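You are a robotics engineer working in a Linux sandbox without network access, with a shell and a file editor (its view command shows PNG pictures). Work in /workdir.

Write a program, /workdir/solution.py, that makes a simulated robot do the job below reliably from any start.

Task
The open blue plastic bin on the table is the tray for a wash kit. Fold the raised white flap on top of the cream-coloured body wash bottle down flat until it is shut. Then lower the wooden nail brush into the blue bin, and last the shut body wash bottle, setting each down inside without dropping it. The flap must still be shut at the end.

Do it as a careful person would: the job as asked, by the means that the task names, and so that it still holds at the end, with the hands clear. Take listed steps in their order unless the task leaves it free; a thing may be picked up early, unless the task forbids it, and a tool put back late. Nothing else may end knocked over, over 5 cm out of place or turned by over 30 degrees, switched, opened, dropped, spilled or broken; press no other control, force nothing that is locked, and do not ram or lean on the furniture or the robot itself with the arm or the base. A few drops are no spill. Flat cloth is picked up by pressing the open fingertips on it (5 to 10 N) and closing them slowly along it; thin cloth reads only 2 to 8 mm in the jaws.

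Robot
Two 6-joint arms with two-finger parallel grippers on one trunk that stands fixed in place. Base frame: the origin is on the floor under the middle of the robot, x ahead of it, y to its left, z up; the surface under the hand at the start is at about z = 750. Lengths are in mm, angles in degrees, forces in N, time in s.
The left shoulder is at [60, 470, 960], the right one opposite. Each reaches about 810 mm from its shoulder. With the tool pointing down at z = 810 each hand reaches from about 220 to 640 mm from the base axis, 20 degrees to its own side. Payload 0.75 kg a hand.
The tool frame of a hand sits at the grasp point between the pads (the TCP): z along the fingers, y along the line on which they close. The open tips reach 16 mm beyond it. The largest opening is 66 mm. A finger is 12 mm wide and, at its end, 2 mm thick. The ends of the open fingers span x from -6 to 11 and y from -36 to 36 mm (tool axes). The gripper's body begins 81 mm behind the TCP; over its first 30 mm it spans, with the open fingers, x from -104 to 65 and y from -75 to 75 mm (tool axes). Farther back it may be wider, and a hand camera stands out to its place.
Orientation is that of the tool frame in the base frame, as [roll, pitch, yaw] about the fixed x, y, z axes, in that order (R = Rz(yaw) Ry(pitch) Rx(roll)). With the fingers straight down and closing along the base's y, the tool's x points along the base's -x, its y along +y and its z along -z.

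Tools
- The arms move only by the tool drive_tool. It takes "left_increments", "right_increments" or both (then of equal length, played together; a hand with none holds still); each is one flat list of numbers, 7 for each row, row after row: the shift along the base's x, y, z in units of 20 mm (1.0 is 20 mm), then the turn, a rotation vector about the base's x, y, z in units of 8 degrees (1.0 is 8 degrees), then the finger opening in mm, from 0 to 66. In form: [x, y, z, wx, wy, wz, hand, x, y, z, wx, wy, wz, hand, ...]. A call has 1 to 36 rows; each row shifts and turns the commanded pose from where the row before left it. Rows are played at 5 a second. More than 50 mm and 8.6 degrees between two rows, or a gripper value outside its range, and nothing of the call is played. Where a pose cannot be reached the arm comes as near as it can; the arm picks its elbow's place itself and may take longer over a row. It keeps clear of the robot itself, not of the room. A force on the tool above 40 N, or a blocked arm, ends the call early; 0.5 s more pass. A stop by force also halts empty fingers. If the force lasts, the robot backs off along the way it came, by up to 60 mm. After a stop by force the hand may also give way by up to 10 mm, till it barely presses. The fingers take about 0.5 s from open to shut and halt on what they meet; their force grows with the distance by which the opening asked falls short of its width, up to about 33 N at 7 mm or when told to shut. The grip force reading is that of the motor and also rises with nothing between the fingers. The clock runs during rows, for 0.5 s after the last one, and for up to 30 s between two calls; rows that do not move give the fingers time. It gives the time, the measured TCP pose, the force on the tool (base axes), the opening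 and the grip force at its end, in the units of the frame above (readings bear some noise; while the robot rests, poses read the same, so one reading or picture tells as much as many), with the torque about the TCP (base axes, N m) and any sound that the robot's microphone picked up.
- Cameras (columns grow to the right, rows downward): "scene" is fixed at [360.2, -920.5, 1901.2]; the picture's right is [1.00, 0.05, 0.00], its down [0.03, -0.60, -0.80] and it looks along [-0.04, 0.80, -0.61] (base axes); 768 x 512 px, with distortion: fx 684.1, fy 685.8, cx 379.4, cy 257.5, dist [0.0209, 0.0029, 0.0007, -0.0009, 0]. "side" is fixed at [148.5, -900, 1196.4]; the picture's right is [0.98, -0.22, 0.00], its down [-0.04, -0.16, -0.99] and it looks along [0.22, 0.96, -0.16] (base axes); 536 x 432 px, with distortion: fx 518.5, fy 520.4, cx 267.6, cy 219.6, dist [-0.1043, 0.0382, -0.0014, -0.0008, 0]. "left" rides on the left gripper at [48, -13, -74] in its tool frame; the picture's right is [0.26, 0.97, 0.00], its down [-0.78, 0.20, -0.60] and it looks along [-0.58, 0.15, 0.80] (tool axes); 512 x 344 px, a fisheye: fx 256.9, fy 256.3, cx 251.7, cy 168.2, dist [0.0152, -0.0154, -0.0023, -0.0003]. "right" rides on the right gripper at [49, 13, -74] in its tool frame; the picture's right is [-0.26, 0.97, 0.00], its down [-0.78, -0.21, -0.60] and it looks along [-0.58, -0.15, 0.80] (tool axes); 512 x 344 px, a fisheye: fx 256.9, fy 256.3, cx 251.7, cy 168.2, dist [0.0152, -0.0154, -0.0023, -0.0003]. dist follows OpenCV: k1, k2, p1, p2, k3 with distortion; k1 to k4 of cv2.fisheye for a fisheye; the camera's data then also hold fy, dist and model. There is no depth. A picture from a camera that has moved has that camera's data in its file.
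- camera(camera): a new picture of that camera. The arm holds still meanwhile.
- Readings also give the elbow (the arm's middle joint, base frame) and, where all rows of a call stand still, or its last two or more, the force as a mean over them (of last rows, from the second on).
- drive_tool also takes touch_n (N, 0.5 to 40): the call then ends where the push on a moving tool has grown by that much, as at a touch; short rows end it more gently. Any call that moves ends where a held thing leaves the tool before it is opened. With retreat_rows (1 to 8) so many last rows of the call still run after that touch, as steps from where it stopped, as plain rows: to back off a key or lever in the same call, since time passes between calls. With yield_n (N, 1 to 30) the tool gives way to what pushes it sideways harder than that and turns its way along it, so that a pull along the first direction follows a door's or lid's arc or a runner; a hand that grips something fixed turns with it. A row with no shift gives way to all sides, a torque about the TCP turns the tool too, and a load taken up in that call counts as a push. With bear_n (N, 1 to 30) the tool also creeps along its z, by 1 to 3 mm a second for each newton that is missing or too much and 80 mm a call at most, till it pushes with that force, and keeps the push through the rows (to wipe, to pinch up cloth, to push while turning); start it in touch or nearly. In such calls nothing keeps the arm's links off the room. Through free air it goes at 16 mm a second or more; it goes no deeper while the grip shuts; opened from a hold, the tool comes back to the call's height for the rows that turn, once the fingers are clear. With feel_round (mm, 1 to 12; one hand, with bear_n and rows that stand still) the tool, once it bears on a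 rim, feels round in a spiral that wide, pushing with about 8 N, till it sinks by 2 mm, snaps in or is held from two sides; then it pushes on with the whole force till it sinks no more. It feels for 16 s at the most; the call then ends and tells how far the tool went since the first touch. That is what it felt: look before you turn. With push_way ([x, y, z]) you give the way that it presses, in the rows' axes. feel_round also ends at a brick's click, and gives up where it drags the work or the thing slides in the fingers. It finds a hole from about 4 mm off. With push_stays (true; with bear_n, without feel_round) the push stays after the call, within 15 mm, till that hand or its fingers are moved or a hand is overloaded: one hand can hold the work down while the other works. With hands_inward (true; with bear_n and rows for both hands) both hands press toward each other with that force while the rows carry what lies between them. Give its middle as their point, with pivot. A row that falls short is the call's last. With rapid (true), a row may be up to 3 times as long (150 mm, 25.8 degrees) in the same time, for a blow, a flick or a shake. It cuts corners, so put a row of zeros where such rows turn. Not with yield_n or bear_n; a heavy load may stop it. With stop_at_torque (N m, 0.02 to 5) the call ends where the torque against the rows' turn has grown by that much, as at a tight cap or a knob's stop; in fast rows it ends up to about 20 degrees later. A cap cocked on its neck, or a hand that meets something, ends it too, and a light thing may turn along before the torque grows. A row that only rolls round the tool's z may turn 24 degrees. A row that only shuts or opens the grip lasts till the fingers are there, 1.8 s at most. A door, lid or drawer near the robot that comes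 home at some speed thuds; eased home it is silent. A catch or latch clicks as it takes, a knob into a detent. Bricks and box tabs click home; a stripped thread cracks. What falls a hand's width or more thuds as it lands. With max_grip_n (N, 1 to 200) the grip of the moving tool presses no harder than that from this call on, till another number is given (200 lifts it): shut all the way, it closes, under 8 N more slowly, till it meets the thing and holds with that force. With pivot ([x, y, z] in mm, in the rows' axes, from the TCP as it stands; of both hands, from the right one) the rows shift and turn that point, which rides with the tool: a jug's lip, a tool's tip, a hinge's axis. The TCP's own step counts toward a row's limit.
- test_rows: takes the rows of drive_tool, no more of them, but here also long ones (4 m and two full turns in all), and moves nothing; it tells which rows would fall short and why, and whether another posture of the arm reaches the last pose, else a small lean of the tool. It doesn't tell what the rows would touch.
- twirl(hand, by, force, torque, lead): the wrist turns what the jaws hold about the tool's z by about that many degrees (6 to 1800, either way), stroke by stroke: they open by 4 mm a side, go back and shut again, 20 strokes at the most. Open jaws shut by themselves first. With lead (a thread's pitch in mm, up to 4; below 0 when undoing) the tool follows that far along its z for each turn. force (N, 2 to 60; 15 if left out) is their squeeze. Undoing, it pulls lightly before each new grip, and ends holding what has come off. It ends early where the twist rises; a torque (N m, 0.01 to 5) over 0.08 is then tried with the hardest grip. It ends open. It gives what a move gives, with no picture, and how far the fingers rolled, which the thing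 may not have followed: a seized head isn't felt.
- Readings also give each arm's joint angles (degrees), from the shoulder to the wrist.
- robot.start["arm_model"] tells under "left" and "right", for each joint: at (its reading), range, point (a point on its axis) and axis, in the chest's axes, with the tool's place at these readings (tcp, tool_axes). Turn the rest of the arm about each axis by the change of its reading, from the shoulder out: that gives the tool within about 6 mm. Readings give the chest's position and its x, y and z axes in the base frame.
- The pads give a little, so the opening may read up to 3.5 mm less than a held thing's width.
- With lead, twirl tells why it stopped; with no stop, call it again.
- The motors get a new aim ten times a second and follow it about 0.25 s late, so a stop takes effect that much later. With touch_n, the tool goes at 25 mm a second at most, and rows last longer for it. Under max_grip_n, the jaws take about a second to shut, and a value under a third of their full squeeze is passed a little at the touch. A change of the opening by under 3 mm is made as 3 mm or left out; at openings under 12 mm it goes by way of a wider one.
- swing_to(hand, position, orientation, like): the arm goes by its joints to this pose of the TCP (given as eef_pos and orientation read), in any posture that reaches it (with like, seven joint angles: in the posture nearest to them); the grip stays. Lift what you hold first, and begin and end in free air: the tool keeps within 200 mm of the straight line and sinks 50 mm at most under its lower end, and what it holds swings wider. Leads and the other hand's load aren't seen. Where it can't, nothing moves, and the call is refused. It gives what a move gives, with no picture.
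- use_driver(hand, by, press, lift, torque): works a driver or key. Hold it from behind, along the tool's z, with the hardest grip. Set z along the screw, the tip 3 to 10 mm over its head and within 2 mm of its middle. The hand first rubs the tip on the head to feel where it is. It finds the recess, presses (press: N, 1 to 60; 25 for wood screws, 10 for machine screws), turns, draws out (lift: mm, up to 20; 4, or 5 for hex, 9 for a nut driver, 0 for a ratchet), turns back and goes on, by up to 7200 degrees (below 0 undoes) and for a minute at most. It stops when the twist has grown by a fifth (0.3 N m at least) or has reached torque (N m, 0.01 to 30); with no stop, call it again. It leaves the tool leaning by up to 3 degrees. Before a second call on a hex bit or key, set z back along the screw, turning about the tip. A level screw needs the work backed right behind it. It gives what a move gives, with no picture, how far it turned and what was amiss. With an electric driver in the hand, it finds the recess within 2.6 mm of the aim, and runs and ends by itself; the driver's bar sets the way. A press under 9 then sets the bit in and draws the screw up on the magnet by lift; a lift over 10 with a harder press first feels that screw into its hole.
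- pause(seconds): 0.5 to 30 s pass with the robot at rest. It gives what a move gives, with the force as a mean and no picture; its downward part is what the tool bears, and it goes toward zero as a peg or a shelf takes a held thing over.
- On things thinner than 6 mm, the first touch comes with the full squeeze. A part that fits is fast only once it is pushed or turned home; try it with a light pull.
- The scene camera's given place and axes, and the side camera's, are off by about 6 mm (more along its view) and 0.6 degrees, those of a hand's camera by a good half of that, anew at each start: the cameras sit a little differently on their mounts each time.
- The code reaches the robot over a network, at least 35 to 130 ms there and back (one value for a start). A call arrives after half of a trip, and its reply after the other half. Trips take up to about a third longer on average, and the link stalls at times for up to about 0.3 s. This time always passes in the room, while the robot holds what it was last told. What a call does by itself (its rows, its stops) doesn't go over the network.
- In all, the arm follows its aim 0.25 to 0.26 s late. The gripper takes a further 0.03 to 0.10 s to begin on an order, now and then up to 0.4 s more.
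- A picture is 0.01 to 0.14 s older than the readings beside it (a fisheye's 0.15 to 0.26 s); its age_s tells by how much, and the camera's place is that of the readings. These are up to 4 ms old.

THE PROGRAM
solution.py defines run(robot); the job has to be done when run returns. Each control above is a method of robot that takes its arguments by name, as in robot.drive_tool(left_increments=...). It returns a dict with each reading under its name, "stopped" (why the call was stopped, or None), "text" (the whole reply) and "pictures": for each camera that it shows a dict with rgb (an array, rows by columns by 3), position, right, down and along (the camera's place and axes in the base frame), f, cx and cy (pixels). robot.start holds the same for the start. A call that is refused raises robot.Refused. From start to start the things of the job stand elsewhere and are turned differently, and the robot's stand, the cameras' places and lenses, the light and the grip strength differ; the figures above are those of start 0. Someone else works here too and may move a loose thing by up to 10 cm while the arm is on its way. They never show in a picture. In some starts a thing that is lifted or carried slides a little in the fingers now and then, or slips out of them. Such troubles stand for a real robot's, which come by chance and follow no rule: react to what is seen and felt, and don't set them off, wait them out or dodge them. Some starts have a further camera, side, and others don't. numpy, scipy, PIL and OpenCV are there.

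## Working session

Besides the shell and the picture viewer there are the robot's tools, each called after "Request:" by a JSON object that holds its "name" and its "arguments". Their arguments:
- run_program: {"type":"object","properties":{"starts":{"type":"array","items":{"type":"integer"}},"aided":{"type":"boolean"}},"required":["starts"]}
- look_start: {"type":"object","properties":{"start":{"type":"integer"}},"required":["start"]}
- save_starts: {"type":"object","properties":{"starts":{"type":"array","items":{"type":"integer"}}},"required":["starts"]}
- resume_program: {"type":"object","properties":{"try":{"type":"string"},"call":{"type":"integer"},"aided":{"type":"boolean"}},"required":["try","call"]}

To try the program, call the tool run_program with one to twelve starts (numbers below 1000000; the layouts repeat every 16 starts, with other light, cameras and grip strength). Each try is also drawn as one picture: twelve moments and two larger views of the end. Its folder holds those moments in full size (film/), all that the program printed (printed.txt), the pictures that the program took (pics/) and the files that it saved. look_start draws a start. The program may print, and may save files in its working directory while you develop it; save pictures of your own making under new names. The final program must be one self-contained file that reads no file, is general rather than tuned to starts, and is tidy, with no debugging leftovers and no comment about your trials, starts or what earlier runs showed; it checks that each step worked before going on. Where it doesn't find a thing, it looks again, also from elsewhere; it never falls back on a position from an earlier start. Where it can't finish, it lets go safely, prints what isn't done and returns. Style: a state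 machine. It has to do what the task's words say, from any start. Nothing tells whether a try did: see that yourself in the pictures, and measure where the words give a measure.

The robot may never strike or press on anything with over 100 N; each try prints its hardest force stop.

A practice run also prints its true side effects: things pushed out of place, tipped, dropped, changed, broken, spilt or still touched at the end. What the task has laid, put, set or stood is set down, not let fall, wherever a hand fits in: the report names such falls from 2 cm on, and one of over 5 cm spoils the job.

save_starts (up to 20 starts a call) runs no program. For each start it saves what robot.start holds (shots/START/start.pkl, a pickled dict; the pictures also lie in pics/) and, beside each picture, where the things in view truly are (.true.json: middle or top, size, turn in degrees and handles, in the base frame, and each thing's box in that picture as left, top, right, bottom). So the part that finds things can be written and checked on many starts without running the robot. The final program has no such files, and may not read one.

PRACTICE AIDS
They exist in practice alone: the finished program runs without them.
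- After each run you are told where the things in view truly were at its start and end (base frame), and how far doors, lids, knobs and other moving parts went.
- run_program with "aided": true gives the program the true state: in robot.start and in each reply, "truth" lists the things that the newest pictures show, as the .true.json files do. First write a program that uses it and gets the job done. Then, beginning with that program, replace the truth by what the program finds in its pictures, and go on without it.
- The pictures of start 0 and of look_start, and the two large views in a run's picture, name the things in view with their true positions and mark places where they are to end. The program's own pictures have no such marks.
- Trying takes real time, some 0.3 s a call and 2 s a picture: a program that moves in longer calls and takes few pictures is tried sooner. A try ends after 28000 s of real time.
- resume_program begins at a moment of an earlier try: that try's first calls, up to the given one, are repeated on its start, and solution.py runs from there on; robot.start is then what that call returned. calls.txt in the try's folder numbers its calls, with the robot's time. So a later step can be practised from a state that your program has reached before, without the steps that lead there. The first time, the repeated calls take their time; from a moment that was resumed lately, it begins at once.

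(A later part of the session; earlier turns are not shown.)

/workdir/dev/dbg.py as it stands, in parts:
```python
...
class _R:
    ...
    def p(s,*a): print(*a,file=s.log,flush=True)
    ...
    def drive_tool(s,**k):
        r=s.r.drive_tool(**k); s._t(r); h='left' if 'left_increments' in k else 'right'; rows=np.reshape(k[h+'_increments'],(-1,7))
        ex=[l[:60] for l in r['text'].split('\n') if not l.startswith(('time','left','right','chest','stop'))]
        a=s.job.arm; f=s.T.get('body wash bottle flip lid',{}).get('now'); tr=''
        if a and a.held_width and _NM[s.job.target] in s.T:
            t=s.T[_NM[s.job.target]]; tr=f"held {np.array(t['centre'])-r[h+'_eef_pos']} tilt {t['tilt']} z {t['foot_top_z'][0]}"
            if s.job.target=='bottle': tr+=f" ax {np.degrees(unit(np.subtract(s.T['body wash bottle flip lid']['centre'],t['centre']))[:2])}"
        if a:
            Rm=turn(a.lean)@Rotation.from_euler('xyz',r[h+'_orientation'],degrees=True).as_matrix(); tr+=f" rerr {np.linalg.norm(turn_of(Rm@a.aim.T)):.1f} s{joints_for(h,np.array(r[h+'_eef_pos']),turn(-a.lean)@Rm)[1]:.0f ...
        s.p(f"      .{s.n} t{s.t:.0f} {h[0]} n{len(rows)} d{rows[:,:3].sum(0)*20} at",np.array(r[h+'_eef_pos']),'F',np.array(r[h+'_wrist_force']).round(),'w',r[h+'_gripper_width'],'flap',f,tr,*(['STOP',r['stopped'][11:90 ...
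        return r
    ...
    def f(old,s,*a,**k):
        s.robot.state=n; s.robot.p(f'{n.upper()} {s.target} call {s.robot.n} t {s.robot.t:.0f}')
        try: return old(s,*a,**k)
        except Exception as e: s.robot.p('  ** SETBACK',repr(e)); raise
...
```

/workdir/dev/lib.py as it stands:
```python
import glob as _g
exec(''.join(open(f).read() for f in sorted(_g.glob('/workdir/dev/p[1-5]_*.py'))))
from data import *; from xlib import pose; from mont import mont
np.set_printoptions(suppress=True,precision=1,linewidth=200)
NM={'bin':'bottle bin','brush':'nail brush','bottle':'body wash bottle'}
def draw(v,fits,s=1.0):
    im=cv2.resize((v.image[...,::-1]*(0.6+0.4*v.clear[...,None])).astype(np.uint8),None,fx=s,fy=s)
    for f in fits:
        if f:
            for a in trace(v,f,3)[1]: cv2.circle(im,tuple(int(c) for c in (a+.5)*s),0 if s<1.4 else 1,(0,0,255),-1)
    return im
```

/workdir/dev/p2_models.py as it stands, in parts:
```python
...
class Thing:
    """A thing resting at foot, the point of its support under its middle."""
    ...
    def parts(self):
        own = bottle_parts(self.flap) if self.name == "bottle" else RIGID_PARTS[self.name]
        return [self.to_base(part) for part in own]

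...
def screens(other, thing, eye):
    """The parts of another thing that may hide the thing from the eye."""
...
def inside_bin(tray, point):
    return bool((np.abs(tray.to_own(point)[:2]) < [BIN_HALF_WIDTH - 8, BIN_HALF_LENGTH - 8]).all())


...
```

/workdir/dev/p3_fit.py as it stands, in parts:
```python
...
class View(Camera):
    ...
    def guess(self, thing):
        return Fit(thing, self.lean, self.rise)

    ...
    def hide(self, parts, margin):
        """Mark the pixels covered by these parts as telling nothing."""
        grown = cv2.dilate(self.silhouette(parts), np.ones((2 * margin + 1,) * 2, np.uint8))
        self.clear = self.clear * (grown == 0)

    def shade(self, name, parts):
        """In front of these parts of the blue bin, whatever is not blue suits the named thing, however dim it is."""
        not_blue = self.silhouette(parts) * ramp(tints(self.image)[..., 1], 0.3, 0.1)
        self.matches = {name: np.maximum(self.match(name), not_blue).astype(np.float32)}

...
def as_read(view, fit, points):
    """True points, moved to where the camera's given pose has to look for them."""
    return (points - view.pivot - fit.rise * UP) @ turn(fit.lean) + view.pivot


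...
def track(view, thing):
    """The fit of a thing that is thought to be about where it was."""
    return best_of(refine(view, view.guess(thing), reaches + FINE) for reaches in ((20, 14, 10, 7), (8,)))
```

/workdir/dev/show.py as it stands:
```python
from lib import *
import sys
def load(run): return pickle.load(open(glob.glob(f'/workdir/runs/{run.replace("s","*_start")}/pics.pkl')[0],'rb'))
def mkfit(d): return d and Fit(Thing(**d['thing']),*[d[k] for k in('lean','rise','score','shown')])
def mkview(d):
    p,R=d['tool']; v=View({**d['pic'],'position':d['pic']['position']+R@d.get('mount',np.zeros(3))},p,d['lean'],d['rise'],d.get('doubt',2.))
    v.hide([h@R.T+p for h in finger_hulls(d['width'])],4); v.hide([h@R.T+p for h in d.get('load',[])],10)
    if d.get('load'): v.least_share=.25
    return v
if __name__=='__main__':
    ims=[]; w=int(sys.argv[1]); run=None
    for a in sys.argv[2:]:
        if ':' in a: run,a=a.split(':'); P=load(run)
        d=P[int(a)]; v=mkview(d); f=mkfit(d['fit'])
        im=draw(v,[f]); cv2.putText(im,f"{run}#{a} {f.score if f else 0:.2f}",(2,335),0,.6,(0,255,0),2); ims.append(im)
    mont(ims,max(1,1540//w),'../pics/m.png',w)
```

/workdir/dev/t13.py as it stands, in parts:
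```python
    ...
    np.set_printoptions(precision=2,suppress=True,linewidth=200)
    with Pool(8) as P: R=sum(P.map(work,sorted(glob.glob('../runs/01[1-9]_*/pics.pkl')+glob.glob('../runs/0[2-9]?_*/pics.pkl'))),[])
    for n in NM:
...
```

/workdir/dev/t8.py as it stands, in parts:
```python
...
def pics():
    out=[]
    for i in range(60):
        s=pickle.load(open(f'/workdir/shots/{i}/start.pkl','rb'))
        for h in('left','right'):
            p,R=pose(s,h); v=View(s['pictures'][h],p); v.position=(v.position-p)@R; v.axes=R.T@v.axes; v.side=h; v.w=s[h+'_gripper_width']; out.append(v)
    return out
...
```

View /workdir/pics/m.png

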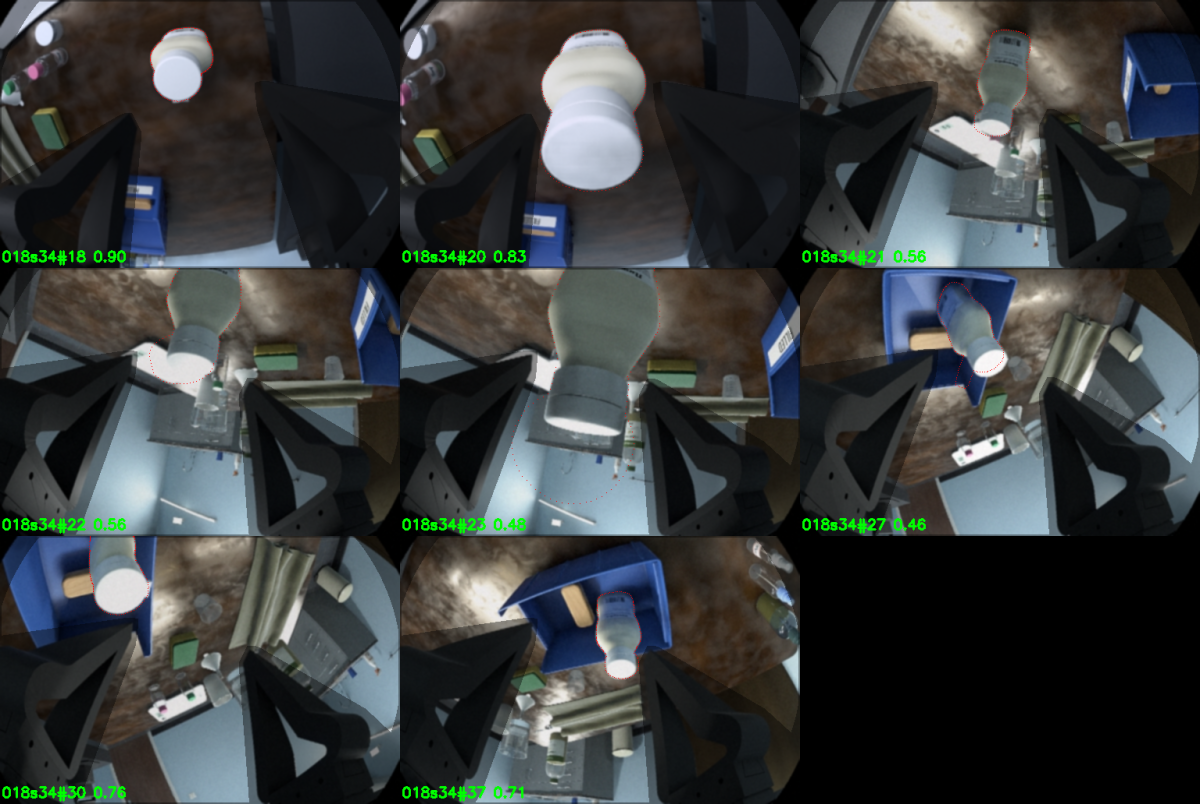

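```bash
cd /workdir/dev; cat lg.sh; grep -v '^      \.' ../runs/018*start34/log.txt | head -40; grep -n -i 'click' ../runs/018*start34/log.txt | head -5; grep '^      \.' ../runs/018*start34/log.txt | sed -n '100,150p' | cut -c1-190
```

```text
#!/bin/bash
# lg.sh run [fromPattern] [n] [all]
f=$(ls -d /workdir/runs/${1/s/*_start})/log.txt
awk -v pat="${2:-.}" '$0~pat{p=1} p' $f | { if [ -z "$4" ]; then grep -v '^      \.'; else cat; fi; } | sed -e 's/  */ /g; s/\[ /[/g; s/ \]/]/g; s/ upright//; s/\. / /g; s/\.\]/]/g; s/flap -\?0\(\.0\)\? //' | cut -c1-200 | head -${3:-60}
SEARCH bottle call 0 t 0
   see#0 bottle z1014 s0.84 sh1.00 upright [ 314.6 -217.3  750. ] yaw 172 flap 109 lean [-0.9 -0.5  0. ] rise -1.7 err [-5.4  2.7] 4.1
SEARCH bin call 3 t 11
   see#1 bin z1028 s0.83 sh0.96 upright [570.4 151.7 750. ] yaw -19 flap 0 lean [ 2.5 -1.  -3.2] rise 2.4 err [-4.6 -5.3] -0.3
SEARCH brush call 6 t 21
   see#2 brush z1010 s0.88 sh1.00 upright [505.2 -52.7 750. ] yaw 83 flap 0 lean [ 2.7 -2.4 -3.2] rise 2.3 err [ 2.2 -8.7] -1.1
FOLD None call 8 t 26
   stance right [ 0.9 -0.1  0. ]
   see#3 bottle z1015 s0.75 sh1.00 upright [ 316.9 -216.1  750. ] yaw 172 flap 109 lean [-0.8 -0.7  0. ] rise -2.1 err [-3.1  3.9] 3.6
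   see#4 bottle z998 s0.79 sh1.00 upright [ 317.  -217.7  750. ] yaw 172 flap 110 lean [-1.1 -0.8  0. ] rise -1.1 err [-3.   2.3] 4.4
   see#5 bottle z997 s0.61 sh0.95 upright [ 319.8 -217.7  750. ] yaw 172 flap 9 lean [-0.9 -0.9  0. ] rise -1.1 err [-0.2  2.3] 3.7
PRESS None call 25 t 52
   stance right [ 0.8 -0.1  0. ]
   see#6 bottle z1002 s0.75 sh1.00 upright [ 318.4 -216.8  750. ] yaw 174 flap 15 lean [-0.8 -0.9  0. ] rise 1.3 err [-1.6  3.2] 5.7
   see#7 bottle z1002 s0.78 sh1.00 upright [ 318.7 -216.5  750. ] yaw 174 flap 4 lean [-0.8 -0.8  0. ] rise 1.9 err [-1.3  3.5] 5.8
PICK brush call 47 t 82
   transfer right brush [ 380. -100.  750.] 135 [265.1 -10.   22.4   6.3] [ 0.   0.   0.  -8.  -0.5] cost [1.9] [0.5]
   see#8 brush z1005 s1.00 sh0.90 upright [503.8 -43.1 750. ] yaw 87 flap 0 lean [-1.  -0.6  0. ] rise -0.5 err [0.8 0.9] 2.8
   see#9 brush z849 s0.97 sh1.00 upright [503.9 -44.8 750. ] yaw 87 flap 0 lean [-1.1 -0.7  0. ] rise -2.5 err [ 0.9 -0.8] 2.9
   see#10 brush z779 s0.78 sh0.74 upright [502.9 -44.5 750. ] yaw 87 flap 0 lean [-1.1 -0.7  0. ] rise -2.7 err [-0.1 -0.5] 2.6
      !! moved nail brush [503.0, -44.0, 767.0] -> [506.0, -44.0, 767.0] yaw -96.0 -94.0 tilt 0
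PLACE brush call 64 t 133
SET_DOWN brush call 64 t 133
      !! moved nail brush [378.0, -101.0, 770.0] -> [373.0, -105.0, 767.0] yaw -47.0 -46.0 tilt 0
PICK brush call 79 t 156
   transfer left bin [570.4 151.7 750. ] -19 [170.9  30.3  25.5  -8.1] [ 10.1 -22.7 180.  -10.3  -7.7] cost [9.7] [7.4]
   see#11 brush z1004 s0.88 sh1.00 upright [ 374.9 -114.6  750. ] yaw 133 flap 0 lean [ 1.2 -3.  -3.2] rise 1.7 err [ 1.9 -9.6] -1.3
   see#12 brush z822 s0.79 sh1.00 upright [ 377.1 -107.   750. ] yaw 133 flap 0 lean [ 1.2 -3.6 -3.2] rise -4.5 err [ 4.1 -2. ] -0.5
   see#13 brush z823 s0.76 sh1.00 upright [ 377.3 -106.8  750. ] yaw 133 flap 0 lean [ 1.5 -3.5 -3.2] rise -4.8 err [ 4.3 -1.8] -0.6
   see#14 brush z780 s0.70 sh0.73 upright [ 375.2 -104.8  750. ] yaw 133 flap 0 lean [ 1.5 -2.8 -3.2] rise -4.8 err [2.2 0.2] -0.9
PLACE brush call 95 t 189
   see#15 bin z1025 s0.71 sh0.23 upright [573.5 159.4 750. ] yaw -20 flap 0 lean [ 4.3 -1.4 -3.2] rise -5.7 err [-1.5  2.4] -0.5
   plan left bin [ 12.4 -24.7 180.   -7.2  -8.1] 8.4
SET_DOWN brush call 97 t 192
INSPECT None call 115 t 220
   see#16 bin z1032 s0.80 sh0.96 upright [571.8 153.5 750. ] yaw -20 flap 0 lean [ 2.6 -1.3 -3.2] rise 2.3 err [-3.2 -3.5] -0.7
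   see#17 brush z1040 s1.03 sh0.55 upright [575.2 125.9 754. ] yaw 160 flap 0 lean [ 3.4 -2.8 -3.2] rise -5.5 err [ 1.2 -2.1] -0.9
PICK bottle call 117 t 223
   transfer right bottle [ 380. -100.  750.] 45 [-79.9   0.    0.    0. ] [0. 0. 0. 0. 0.] cost [0.] [5.1]
   see#18 bottle z1012 s0.90 sh1.00 upright [ 316.1 -217.5  750. ] yaw 171 flap 0 lean [-0.6 -0.7  0. ] rise -0.5 err [-3.9  2.5] 3.0
49:      .42 t77 r n2 d[-0.2 -0.9 -4. ] at [ 320.2 -204.9  951.7] F [ 3.  5. 22.] w 0.0 flap 0.5  rerr 3.3 s408 heard: click
265:  ** SETBACK Setback('the flap has not clicked shut')
358:  ** SETBACK Setback('the flap has not clicked shut')
398:  ** SETBACK Setback('the flap has not clicked shut')
440:  ** SETBACK Setback('the flap has not clicked shut')
      .121 t247 r n14 d[  25.1  184.  -122.8] at [ 302.6 -219.8 1014.4] F [-2. -3.  3.] w 66.1 flap -0.0  rerr 2.1 s435
      .123 t251 r n4 d[ 13.7  -5.  -29.6] at [ 316.8 -222.5  984.5] F [-0.  1.  7.] w 66.1 flap -0.0  rerr 0.5 s421
      .125 t254 r n5 d[ -2.6   4.  -43. ] at [ 314.9 -221.2  941.6] F [2. 1. 6.] w 66.1 flap -0.0  rerr 0.3 s399
      .126 t256 r n3 d[  0.8   1.8 -21.7] at [ 316.3 -219.5  919.8] F [1. 0. 7.] w 66.1 flap -0.0  rerr 0.3 s392
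      .128 t259 r n2 d[0. 0. 0.] at [ 315.3 -219.9  918.7] F [-5. -6.  3.] w 37.6 flap -0.0  rerr 0.4 s391
      .129 t262 r n13 d[ -0.4   0.7 170.4] at [ 318.  -215.4 1073.4] F [ -0.   0. -12.] w 37.6 flap -0.0 held [  3.    0.4 -80.4] tilt 0 z 905.0 ax [-0.6  0. ] rerr 0.8 s480
      .130 t266 r n18 d[48.4 99.  -8.4] at [ 365.  -119.  1074.5] F [-10. -12. -10.] w 37.6 flap -0.0 held [  3.   -9.  -79.5] tilt 5 z 904.0 ax [0.6 5. ] rerr 3.7 s570
      .131 t269 r n11 d[  12.8   17.1 -113.4] at [ 376.7 -100.7  964.1] F [0. 1. 4.] w 37.6 flap -0.0 held [  3.3  -4.3 -80.1] tilt 1 z 795.0 ax [0.6 1.2] rerr 0.7 s527
      .132 t270 r n4 d[  5.1  -1.5 -22.6] at [ 380.2 -102.3  941.4] F [2. 2. 3.] w 37.6 flap -0.0 held [  3.8  -4.7 -80.4] tilt 1 z 772.0 ax [0.  1.2] rerr 0.4 s519
      .133 t271 r n2 d[ 0.  0. -4.] at [ 380.  -102.5  938.4] F [1. 3. 3.] w 37.6 flap -0.0 held [  4.   -4.5 -80.4] tilt 1 z 769.0 ax [0.  1.2] rerr 0.4 s517
      .134 t272 r n2 d[ 0.1  0.1 -4. ] at [ 380.2 -102.6  934.4] F [2. 2. 3.] w 37.6 flap -0.0 held [  3.8  -4.4 -80.4] tilt 1 z 766.0 ax [0.  1.2] rerr 0.5 s516
      .135 t273 r n2 d[ 0.   0.1 -4. ] at [ 380.7 -101.8  929.7] F [-1.  0.  3.] w 37.6 flap -0.0 held [  4.3  -4.2 -80.7] tilt 1 z 761.0 ax [-0.6  1.2] rerr 0.4 s515
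      .136 t274 r n2 d[-0.2 -0.2 -4. ] at [ 380.1 -102.5  924.7] F [2. 3. 3.] w 37.6 flap -0.0 held [  3.9  -4.5 -80.7] tilt 1 z 756.0 ax [0.  1.2] rerr 0.4 s513
      .137 t275 r n2 d[ 0.   0.1 -4. ] at [ 379.9 -102.9  921.1] F [2. 3. 3.] w 37.6 flap -0.0 held [  4.1  -4.1 -80.1] tilt 1 z 752.0 ax [-0.6  1.2] rerr 0.4 s511
      .138 t276 r n2 d[ 0.2  0.3 -4. ] at [ 380.3 -102.2  918.3] F [2. 1. 6.] w 37.6 flap -0.0 held [  4.7  -3.8 -80.3] tilt 1 z 750.0 ax [-0.6  0.6] rerr 0.5 s511
      .139 t277 r n2 d[-0.1 -0.  -4. ] at [ 380.3 -102.9  918.3] F [ 8.  7. 16.] w 37.6 flap -0.0 held [  4.7  -4.1 -80.3] tilt 1 z 750.0 ax [-0.6  1.2] rerr 0.7 s510
      .140 t278 r n2 d[0.  0.  5.2] at [ 380.3 -102.9  918.4] F [-0. -1.  4.] w 37.6 flap -0.0 held [  4.7  -4.1 -80.4] tilt 1 z 750.0 ax [-0.6  1.2] rerr 0.7 s510
      .141 t279 r n2 d[0. 0. 0.] at [ 380.3 -103.   918.2] F [-4. -5.  1.] w 65.7 flap -0.0  rerr 0.7 s509
      .142 t282 r n11 d[ -0.8   1.7 116.5] at [ 381.5  -98.8 1019.6] F [-3. -3. -8.] w 65.7 flap -0.0  rerr 0.3 s554
      .143 t286 r n15 d[-103.7 -302.9   90.8] at [ 280.8 -401.1 1129.5] F [10.  4.  6.] w 65.7 flap -0.0  rerr 0.9 s436
      .144 t291 l n20 d[  24.3 -423.3 -122.6] at [ 300.9  -20.9 1008.5] F [-4.  6.  1.] w 65.9 flap -0.0  rerr 4.3 s510
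      .146 t294 l n3 d[-2.4  4.4 28.2] at [ 299.6  -19.9 1021.4] F [  8. -18.   2.] w 65.9 flap -0.0  rerr 0.4 s508
      .147 t296 l n5 d[ 61.8 -55.8 -17.6] at [ 357.   -72.6 1016. ] F [-10.  19.  -4.] w 65.9 flap -0.0  rerr 0.1 s539
      .148 t298 l n6 d[ -2.1   2.8 -47.6] at [357.3 -71.1 976.4] F [ 3. -5.  6.] w 65.9 flap -0.0  rerr 0.5 s523
      .150 t302 l n7 d[ 17.9 -25.7 -31.1] at [372.4 -93.  938.2] F [-11.  20.  -1.] w 65.9 flap -0.0  rerr 0.4 s543
      .151 t303 l n3 d[ 2.1 -1.8  4.1] at [374.5 -96.4 943.3] F [-12.  21.  -3.] w 65.9 flap -0.0  rerr 0.6 s545
      .152 t304 l n4 d[  9.1  -8.1 -20. ] at [ 384.  -104.   922.4] F [-11.  21.  -1.] w 65.9 flap -0.0  rerr 0.4 s552
      .154 t308 l n3 d[ 0.9 -1.1  1.8] at [ 386.6 -106.2  924.6] F [-12.  24.  -2.] w 65.9 flap -0.0  rerr 0.7 s554
      .155 t309 l n4 d[-2.4  2.2 23.4] at [ 384.3 -105.9  924.8] F [ 12. -26.  -1.] w 65.9 flap -0.0  rerr 0.2 s554
      .156 t311 l n2 d[0. 0. 0.] at [ 384.3 -105.6  925. ] F [  9. -15.   0.] w 37.6 flap -0.0  rerr 0.2 s554
      .157 t314 l n13 d[-24.6  48.1 158.5] at [ 363.5  -64.3 1075. ] F [  0.  -1. -12.] w 37.6 flap -0.0 held [  2.5  -0.7 -87. ] tilt 1 z 900.0 ax [ 0.  -1.2] rerr 0.8 s567
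      .158 t317 l n14 d[108.  288.2  -3.1] at [ 474.1  226.1 1093.6] F [17. -9.  4.] w 37.6 flap -0.0 held [ -8.1  -0.1 -88.6] tilt 7 z 914.0 ax [ 6.8 -1.2] rerr 3.3 s482
      .160 t319 l n6 d[ 56.3 -80.4 -26.4] at [ 523.1  149.9 1075.6] F [-16.  14. -12.] w 37.6 flap -0.0 held [ -3.1  -3.9 -85.6] tilt 4 z 900.0 ax [4.3 1.2] rerr 1.8 s536
      .162 t322 l n9 d[58.2 88.9  5.3] at [ 581.4  238.  1080.7] F [-24.   5. -13.] w 37.6 flap -0.0 held [  2.6   1.  -89.7] tilt 4 z 900.0 ax [-1.9 -3.1] rerr 2.5 s552
      .165 t324 l n6 d[ 27.7 -46.1  -1.1] at [ 609.3  194.2 1076.7] F [-22.  11. -11.] w 37.6 flap -0.0 held [  3.7   0.8 -87.7] tilt 3 z 899.0 ax [-1.2 -3.1] rerr 2.3 s564
      .166 t327 l n10 d[   1.6   -0.7 -108.5] at [609.  192.  974.8] F [ 3. -3.  4.] w 37.6 flap -0.0 held [  1.   -5.  -87.8] tilt 1 z 799.0 ax [-0.6  0. ] rerr 0.4 s519
      .167 t328 l n3 d[ 7.7 -0.5  2.6] at [614.7 192.8 972.1] F [-16.   7.  -4.] w 37.6 flap -0.0 held [  2.3  -3.8 -88.1] tilt 1 z 795.0 ax [-1.2 -1.2] rerr 0.4 s523
      .168 t329 l n3 d[ -2.8  -2.5 -25.2] at [614.2 189.8 952.4] F [ 2. -1.  4.] w 37.6 flap -0.0 held [  1.8  -5.8 -88.4] tilt 1 z 776.0 ax [-1.2  0. ] rerr 0.6 s516
      .169 t330 l n2 d[ 0.  0. -4.] at [613.8 189.8 948.6] F [ 4. -2.  4.] w 37.6 flap -0.0 held [  2.2  -5.8 -87.6] tilt 1 z 772.0 ax [-1.2  0. ] rerr 0.7 s514
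      .170 t331 l n2 d[ 0.2  0.  -4. ] at [614.9 189.4 944. ] F [ 4. -3.  5.] w 37.6 flap -0.0 held [  2.1  -6.4 -88. ] tilt 1 z 767.0 ax [-1.2  0.6] rerr 0.7 s514
      .171 t332 l n2 d[-0.3  0.2 -4. ] at [614.4 189.5 940.4] F [ 2. -2.  5.] w 37.6 flap -0.0 held [  1.6  -6.5 -88.4] tilt 1 z 764.0 ax [-1.2  0.6] rerr 0.7 s513
      .172 t333 l n2 d[-0.1  0.2 -4. ] at [614.1 189.8 936.5] F [ 3. -2.  4.] w 37.6 flap -0.0 held [  0.9  -5.8 -88.5] tilt 1 z 760.0 ax [-0.6  0. ] rerr 0.8 s512
      .173 t334 l n2 d[ 0.1  0.  -4. ] at [614.9 189.3 932.1] F [ 3. -2.  4.] w 37.6 flap -0.0 held [  1.1  -6.3 -88.1] tilt 1 z 756.0 ax [-0.6  0. ] rerr 0.8 s511
      .174 t335 l n2 d[-0.3  0.2 -4. ] at [614.6 189.5 929.9] F [ 5. -1.  6.] w 37.6 flap -0.0 held [  1.4  -6.5 -87.9] tilt 1 z 754.0 ax [-0.6  0. ] rerr 0.9 s510
      .175 t336 l n2 d[-0.2  0.2 -4. ] at [616.3 189.3 929.9] F [ 9. -4.  8.] w 37.6 flap -0.0 held [  0.7  -6.3 -87.9] tilt 1 z 754.0 ax [-0.6  0. ] rerr 1.5 s509
      .176 t337 l n2 d[-1.   0.2 -4. ] at [617.3 189.2 929.7] F [12. -5.  9.] w 37.6 flap -0.0 held [ -0.3  -6.2 -87.7] tilt 0 z 754.0 ax [0. 0.] rerr 2.0 s508
      .177 t338 l n2 d[0.  0.  9.6] at [615.8 189.6 930.1] F [-0. -1.  0.] w 37.6 flap -0.0 held [  0.2  -6.6 -88.1] tilt 1 z 754.0 ax [0. 0.] rerr 1.6 s508
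      .178 t339 l n2 d[0. 0. 0.] at [612.9 191.1 927.4] F [-15.   7.  -1.] w 65.7 flap -0.0  rerr 0.6 s509
      .179 t342 l n11 d[  0.6  -0.7 122. ] at [ 618.8  189.2 1025. ] F [-1.  1. -9.] w 65.7 flap -0.0  rerr 0.9 s544
      .180 t345 l n12 d[-35.6  65.7  -6.5] at [ 584.3  253.4 1029.8] F [18. -8.  1.] w 65.7 flap -0.0  rerr 2.8 s531
      .182 t348 l n4 d[  6.1 -49.6 -26.5] at [ 584.1  208.5 1018. ] F [-16.   6.  -1.] w 65.7 flap -0.0  rerr 0.9 s534
```

```bash
cd /workdir/dev; cat > t14.py <<'E'
from show import *
from multiprocessing import Pool
def work(p):
    out=[]
    for i,d in enumerate(pickle.load(open(p,'rb'))):
        if d['name']!='bottle' or d['held']: continue
        T=d['truth'].get(NM['bottle']); L=d['truth'].get('body wash bottle flip lid'); k=Thing(**d['known'])
        if not T or not L or T['tilt']>5 or k.rest!='upright' or np.linalg.norm(k.foot[:2]-T['centre'][:2])>25: continue
        v=mkview(d); things={n:Thing(**t) for n,t in d['things'].items()}
        for n,o in things.items():
            if n!='bottle': v.hide([as_read(v,v.guess(o),q) for q in screens(o,k,v.position)],3)
        inb='bin' in things and inside_bin(things['bin'],k.foot)
        if inb: v.shade('bottle',[as_read(v,v.guess(k),q) for q in things['bin'].parts()])
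        fs=[track(v,replace(k,flap=f)) for f in (0.,35.,70.,100.)]
        sh=max([f.score for f in fs if f.thing.flap<30]+[0]); op=max([f.score for f in fs if f.thing.flap>=30]+[0])
        out.append((p[8:19],i,L['now'],k.flap,sh,op,inb,d['tool'][0][2],fs[0].thing.flap,fs[0].shown))
    return out
if __name__=='__main__':
    np.set_printoptions(precision=2,suppress=True,linewidth=200)
    with Pool(8) as P: R=sum(P.map(work,sorted(glob.glob('../runs/01[1-9]_*/pics.pkl')+glob.glob('../runs/0[2-9]?_*/pics.pkl'))),[])
    pickle.dump(R,open('t14.pkl','wb'))
    for lab,sel in (('shut',lambda r:abs(r[2])<2),('ajar',lambda r:2<=abs(r[2])<25),('open',lambda r:abs(r[2])>60)):
        t=[r for r in R if sel(r)]
        print(lab,len(t),'op-sh',np.percentile([r[5]-r[4] for r in t],[0,1,5,25,50,75,95,99,100]),'shut score',np.percentile([r[4] for r in t],[0,1,5,25,50]))
        if lab=='shut':
            for r in sorted(t,key=lambda r:r[4]-r[5])[:14]: print('  ',r[:2],np.array(r[2:],float))
            print(' lowest')
            for r in sorted(t,key=lambda r:r[4])[:14]: print('  ',r[:2],np.array(r[2:],float))
E
time python3 t14.py
```

```text
shut 321 op-sh [-0.31 -0.29 -0.25 -0.2  -0.14 -0.07 -0.02  0.01  0.04] shut score [0.27 0.35 0.42 0.52 0.62]
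   ('012_start31', 24) [  -0.      0.09    0.29    0.32    1.   1033.2     0.4     1.  ]
   ('018_start34', 21) [  -0.      0.      0.37    0.39    0.   1008.5     0.      1.  ]
   ('018_start50', 22) [ -0.   112.2    0.37   0.39   0.   972.8    0.89   0.63]
   ('018_start18', 24) [  -0.      0.      0.44    0.45    0.   1004.7     0.      1.  ]
   ('017_start48', 16) [ -0.     0.     0.43   0.43   0.   916.5    1.56   0.97]
   ('018_start50', 21) [  -0.      0.      0.42    0.42    0.   1009.4     0.      1.  ]
   ('018_start34', 37) [  -0.      0.54    0.53    0.53    1.   1045.2     0.      1.  ]
   ('017_start50', 19) [  -0.      0.      0.84    0.84    0.   1017.4     0.      1.  ]
   ('017_start44', 21) [  -0.      0.      0.41    0.41    1.   1031.1     0.      0.82]
   ('017_start50', 23) [ -0.     0.     0.37   0.37   0.   973.7   18.31   0.61]
   ('018_start50', 18) [  -0.      0.      0.85    0.84    0.   1017.1     0.      1.  ]
   ('017_start57', 20) [ -0.     0.     0.56   0.55   0.   969.6    0.     0.65]
   ('018_start18', 25) [ -0.   111.47   0.45   0.44   0.   975.5    0.91   0.63]
   ('012_start21', 21) [  -0.      0.      0.58    0.56    1.   1035.5     0.      1.  ]
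 lowest
   ('018_start28', 16) [ -0.     0.     0.27   0.15   0.   921.     0.     0.65]
   ('018_start28', 20) [ -0.     0.     0.28   0.15   0.   922.7    0.     0.64]
   ('012_start31', 24) [  -0.      0.09    0.29    0.32    1.   1033.2     0.4     1.  ]
   ('017_start50', 24) [ -0.     0.     0.34   0.31   0.   923.6    0.     0.62]
   ('018_start50', 23) [ -0.   104.65   0.36   0.3    0.   921.8    0.82   0.65]
   ('018_start50', 22) [ -0.   112.2    0.37   0.39   0.   972.8    0.89   0.63]
   ('018_start34', 21) [  -0.      0.      0.37    0.39    0.   1008.5     0.      1.  ]
   ('017_start50', 23) [ -0.     0.     0.37   0.37   0.   973.7   18.31   0.61]
   ('018_start34', 23) [ -0.   112.45   0.38   0.34   0.   922.4    1.06   0.67]
   ('018_start28', 18) [  -0.      0.      0.39    0.22    0.   1022.      0.      1.  ]
   ('018_start28', 14) [  -0.      0.      0.4     0.23    0.   1020.1     0.      1.  ]
   ('018_start28', 19) [ -0.     0.     0.41   0.24   0.   968.3    0.     0.61]
   ('017_start44', 21) [  -0.      0.      0.41    0.41    1.   1031.1     0.      0.82]
   ('018_start28', 15) [ -0.     0.     0.41   0.25   0.   969.     0.     0.61]
ajar 96 op-sh [-0.32 -0.31 -0.27 -0.24 -0.2  -0.16 -0.11 -0.03 -0.02] shut score [0.44 0.46 0.56 0.64 0.7 ]
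open 145 op-sh [-0.17 -0.09 -0.04  0.01  0.05  0.11  0.17  0.27  0.3 ] shut score [0.03 0.05 0.4  0.59 0.67]
real	2m39.687s
user	4m54.156s
sys	0m2.560s
```

```bash
cd /workdir/dev; python3 show.py 512 018s28:14 15 16 012s31:24 017s50:24 017s44:21; ./lg.sh 018s28 'PICK bottle' 30
```

```text
PICK bottle call 85 t 165
 transfer right bin [556.5 -14.9 750] 101 [103.5 38.1 0 0] [-13.9 61.7 179.9 0 0] cost [2.6] [2]
 see#14 bottle z1021 s0.57 sh1.00 [351.7 -97.4 750] yaw -143 lean [2.4 -0.6 0.1] rise -1.3 err [2.7 -8.4] -0.5
 see#15 bottle z968 s0.58 sh0.61 [352.2 -96.8 750] yaw -137 lean [2.5 -0.5 0.1] rise -1.8 err [3.2 -7.8] 5.5
 see#16 bottle z919 s0.44 sh0.65 [354.7 -97 750] yaw -134 lean [2.5 -1.1 0.1] rise -2.2 err [5.7 -8] 9.1
 ** SETBACK Setback('the bottle does not show from close by')
RECOVER bottle call 95 t 186
SEARCH bottle call 96 t 191
 see#17 bottle z1018 s0.69 sh1.00 [351.4 -95.8 750] yaw -143 flap 8 lean [2.1 -1.7 0.1] rise 0.6 err [2.4 -6.8] -0.4
PICK bottle call 98 t 195
 transfer right bin [556.5 -14.9 750] 101 [103 38.3 0 0] [-7.7 54.1 180 0 0] cost [2.6] [2]
 see#18 bottle z1023 s0.56 sh1.00 [350.8 -97 750] yaw -143 lean [2.4 -0.5 0.1] rise -1.2 err [1.8 -8] -0.4
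 see#19 bottle z967 s0.58 sh0.61 [352.6 -97 750] yaw -137 lean [2.4 -0.5 0.1] rise -1.8 err [3.6 -8] 5.9
 see#20 bottle z921 s0.45 sh0.64 [354.5 -96.9 750] yaw -133 lean [2.4 -1.1 0.1] rise -2.3 err [5.5 -7.9] 10.5
PLACE bottle call 109 t 222
 see#21 bin z1079 s0.65 sh0.43 [557.8 -16.8 750] yaw 100 lean [2 -1.7 0.1] rise 0.5 err [0.8 -8.8] -0.3
 plan right bin [-12.5 60.4 180 0 0] 1.6
SET_DOWN bottle call 111 t 225
INSPECT None call 127 t 248
 see#22 bin z1040 s0.82 sh0.91 [556.4 -19.7 750] yaw 101 lean [1.2 -2.3 0.1] rise -0.6 err [-0.6 -11.7] 0.7
 see#23 bottle z1039 s0.86 sh0.70 [493.8 -37.6 754] yaw -92 flap 2 lean [1 -1.8 0.1] rise 3.1 err [-2.2 -9.6] -0.5
END 256.5 130 real 390
```

View /workdir/pics/m.png

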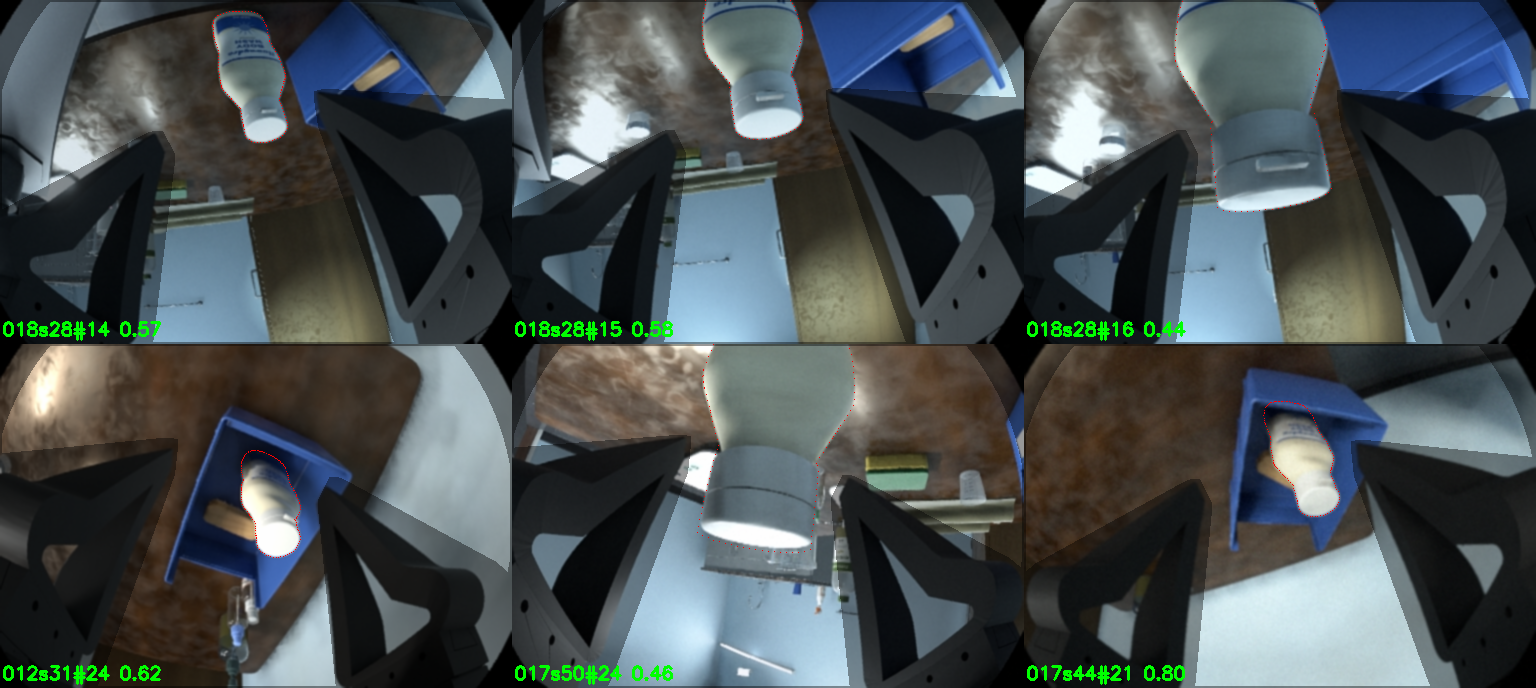

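```bash
cd /workdir/dev; grep '^      \.' ../runs/018*start34/log.txt | awk -F'[. ]+' '$2>=203 && $2<=235' | sed -e 's/  */ /g; s/\[ /[/g; s/\. / /g' | cut -c1-170; echo; for f in ../runs/01[3-8]_*/log.txt; do echo -n "${f:8:11} "; grep -m1 -B1 'heard: click' $f | sed -e 's/.*F \[/[/; s/w 0.0//; s/rerr//; s/heard: click//; s/  */ /g; s/\. / /g' | tr '\n' ' '; echo; done | cut -c1-150
```

```text
 .203 t386 l n2 d[0 0 0.] at [613.1 185.1 1003.7] F [-10 5 -2.] w 0.0 flap -0.0 rerr 0.5 s562
 .204 t388 l n4 d[2.1 -1.6 -39.3] at [615 180.6 969.6] F [4 -3 7.] w 0.0 flap -0.0 rerr 0.7 s554
 .205 t389 l n3 d[5.5 1.1 5.6] at [618.5 183.6 969 ] F [-13 6 -1.] w 0.0 flap -0.0 rerr 0.5 s554
 .206 t390 l n3 d[-2.1 -1.7 0.1] at [618.5 183.8 969.3] F [-22 13 -6.] w 0.0 flap -0.0 rerr 0.3 s554
 .207 t391 l n3 d[-1.4 -2.9 0.3] at [617.5 181.4 969.6] F [-20 10 -4.] w 0.0 flap -0.0 rerr 0.5 s555
 .208 t392 l n2 d[0 0 -4.] at [618 181 969.1] F [-4 2 5.] w 0.0 flap -0.0 rerr 0.4 s555
 .209 t393 l n2 d[-0.2 0.2 -4 ] at [618.7 180.2 967.2] F [5 -1 6.] w 0.0 flap -0.0 rerr 0.5 s555
 .210 t394 l n2 d[-0.6 0.6 -4 ] at [617.6 180.8 960.8] F [6 -3 6.] w 0.0 flap -0.0 rerr 0.5 s552
 .211 t395 l n2 d[-0.1 0.3 -4 ] at [617.3 180.8 957.3] F [6 -3 7.] w 0.0 flap -0.0 rerr 0.5 s551
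 .212 t396 l n2 d[0.1 0.3 -4 ] at [618.7 180 955.8] F [14 -7 10.] w 0.0 flap -0.0 rerr 0.8 s550
 .213 t397 l n2 d[-0.6 0.7 -4 ] at [619 179.7 955.6] F [13 -7 12.] w 0.0 flap -0.0 rerr 1.4 s548
 .214 t398 l n2 d[-0.8 0.9 -4 ] at [619.1 179.7 955.5] F [17 -10 14.] w 0.0 flap -0.0 rerr 1.7 s547
 .215 t399 l n2 d[-0.8 0.9 -4 ] at [617.9 180.7 955.1] F [17 -9 16.] w 0.0 flap -0.0 rerr 2.2 s543
 .216 t400 l n2 d[-0.2 0.4 -4 ] at [618.4 180.2 955.2] F [17 -10 16.] w 0.0 flap -0.0 rerr 2.7 s543
 .217 t401 l n2 d[-0.4 0.6 -4 ] at [618.4 180.3 955.2] F [16 -8 18.] w 0.0 flap -0.0 rerr 3.0 s541
 .218 t402 l n2 d[-0.4 0.5 -4 ] at [618.4 180.4 955.1] F [16 -8 22.] w 0.0 flap -0.0 rerr 3.5 s540
 .219 t403 l n2 d[-0.4 0.5 -4 ] at [619.1 180.1 954.9] F [15 -9 22.] w 0.0 flap -0.0 rerr 3.9 s539
 .220 t404 l n2 d[-0.8 0.7 -4 ] at [619.4 180.3 954.7] F [15 -9 22.] w 0.0 flap -0.0 rerr 4.5 s537
 .221 t405 l n2 d[-0.9 0.5 -4 ] at [618.7 180.9 954.8] F [17 -10 26.] w 0.0 flap -0.0 rerr 4.8 s535
 .222 t406 l n2 d[-0.6 0.2 -4 ] at [619.2 180.7 954.5] F [18 -10 27.] w 0.0 flap -0.0 rerr 5.3 s534
 .223 t406 l n2 d[-0.9 0.4 -4 ] at [619.6 180.6 954.4] F [17 -9 29.] w 0.0 flap -0.0 rerr 5.8 s533
 .224 t408 l n2 d[-1.1 0.4 -4 ] at [620.2 180.3 954.5] F [21 -12 31.] w 0.0 flap -0.0 rerr 6.4 s532
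 .225 t409 l n2 d[-1.4 0.5 -4 ] at [619.8 180.7 955.2] F [-0 0 2.] w 0.0 flap -0.0 rerr 7.0 s529 STOP row 2 (left hand): the force on the tool passed its limit at 40 N (t
 .226 t410 l n2 d[-1.1 0.4 -4 ] at [621.1 180.2 955.1] F [18 -9 8.] w 0.0 flap -0.0 rerr 7.7 s528
 .227 t410 l n2 d[-1.8 0.6 -4 ] at [620 180.6 955.1] F [18 -9 10.] w 0.0 flap -0.0 rerr 8.1 s526
 .228 t412 l n2 d[-1.2 0.4 -4 ] at [619.6 180.8 955 ] F [17 -10 10.] w 0.0 flap -0.0 rerr 8.6 s524
 .229 t412 l n2 d[-1.1 0.3 -4 ] at [618.6 181.4 954.8] F [16 -8 12.] w 0.0 flap -0.0 rerr 9.0 s521
 .230 t413 l n2 d[-0.6 0 -4 ] at [618.2 181.6 954.7] F [17 -9 13.] w 0.0 flap -0.0 rerr 9.4 s520
 .231 t414 l n2 d[-0.4 -0.1 -4 ] at [619 181.2 954.6] F [14 -6 15.] w 0.0 flap -0.0 rerr 9.9 s519
 .232 t415 l n2 d[-0.8 0.1 -4 ] at [618.2 181.7 954.5] F [14 -6 15.] w 0.0 flap -0.0 rerr 10.3 s517
 .233 t418 l n8 d[0 0 81.2] at [613.9 182.8 992.1] F [-5 2 -9.] w 0.0 flap -0.0 rerr 5.6 s540
 .234 t419 l n3 d[0 0 20.] at [614.9 182.1 1011.8] F [-4 4 -9.] w 0.0 flap -0.0 rerr 5.6 s548
 .235 t420 l n2 d[0 0 0.] at [614.9 182.2 1014.7] F [-6 4 -8.] w 66.1 flap -0.0 rerr 5.6 s549

013_start38 [ 3 -2 18.] flap 1.7 0.5 s356 [ 3 -3 26.] flap -0.0 0.9 s355  
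013_start39 
013_start42 [ 1 -3 8.] flap 4.1 0.6 s466 [ 2 -4 14.] flap -0.0 0.8 s464  
013_start43 [ 1 -4 7.] flap 5.1 0.6 s494 [ 5 -13 15.] flap 0.1 0.7 s492  
014_start38 [ 3 -5 21.] flap 3.6 1.1 s357 [ 3 -5 26.] flap -0.0 1.4 s354  
014_start39 [ 5 -6 22.] flap 3.4 1.0 s440 [ 5 -5 23.] flap -0.0 1.3 s438  
014_start42 [ 6 -10 7.] flap 4.1 1.1 s467 [ 6 -9 7.] flap 0.5 1.3 s466  
014_start43 [ 3 -7 9.] flap 3.8 0.9 s494 [ 3 -9 14.] flap -0.0 1.1 s493  
016_start54 [ 2 -2 8.] flap 4.8 0.7 s356 [ 0 -2 11.] flap 0.3 0.9 s353  
016_start55 [ 6 -9 18.] flap 3.5 1.4 s439 [ 7 -9 21.] flap 0.1 1.9 s437  
016_start58 [ 4 -6 24.] flap 3.5 1.7 s466 [ 3 -6 28.] flap -0.0 2.0 s463  
016_start59 [ 5 -13 19.] flap 3.5 2.1 s492 [ 4 -14 19.] flap 0.3 2.4 s490  
017_start33 [ 2 -4 11.] flap 0.7 0.4 s462 [ 4 -8 19.] flap -0.0 0.6 s461  
017_start35 [ 7 -10 20.] flap 3.4 3.5 s498 [ 7 -11 22.] flap 0.0 3.9 s496  
017_start36 [ 6 -8 23.] flap 3.6 1.5 s484 [ 4 -6 24.] flap 0.2 1.8 s482  
017_start37 [ 9 -11 18.] flap 3.6 1.3 s476 [ 9 -10 21.] flap 0.0 1.6 s472  
017_start40 [ 4 -6 22.] flap 3.7 1.4 s436 [ 3 -5 25.] flap 0.2 1.8 s435  
017_start44 [ 7 11 17.] flap 3.6 0.7 s521 [ 6 9 19.] flap 0.2 1.0 s520  
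017_start45 [ 2 -3 7.] flap 8.6 0.6 s485 [ 3 -8 10.] flap 0.6 0.7 s482  
017_start46 [ 7 -7 20.] flap 3.4 1.1 s455 [ 7 -7 23.] flap 0.0 1.6 s452  
017_start47 [ 2 -1 12.] flap 0.7 0.9 s367 [ 5 -4 25.] flap -0.0 1.3 s366  
017_start48 [ 6 -9 12.] flap 2.1 0.9 s474 [ 8 -13 17.] flap -0.0 1.3 s472  
017_start50 [ 6 7 22.] flap 3.6 1.5 s413 [ 3 6 25.] flap -0.0 1.8 s411  
017_start57 [ 5 8 23.] flap 3.5 1.8 s520 [ 4 9 24.] flap 0.1 1.9 s518  
018_start18 [ 7 6 17.] flap 3.7 1.5 s414 [ 5 5 18.] flap 0.4 1.9 s411  
018_start25 [ 4 9 23.] flap 3.4 2.3 s520 [ 4 9 25.] flap -0.0 2.6 s518  
018_start28 [ 3 4 10.] flap 1.5 0.9 s523 [ 4 8 17.] flap -0.0 1.1 s523  
018_start34 [ 5 7 22.] flap 3.7 3.0 s410 [ 3 5 22.] flap 0.5 3.3 s408  
018_start41 [ 5 9 20.] flap 3.5 0.9 s524 [ 5 9 22.] flap 0.1 1.2 s522  
018_start46 [ 5 -6 15.] flap 3.7 1.5 s456 [ 6 -6 19.] flap 0.3 1.6 s454  
018_start50 [ 6 6 21.] flap 3.4 2.0 s413 [ 7 7 24.] flap -0.0 2.4 s410  
018_start57 [ 6 7 22.] flap 3.5 1.3 s521 [ 6 7 25.] flap -0.0 1.5 s519  
```

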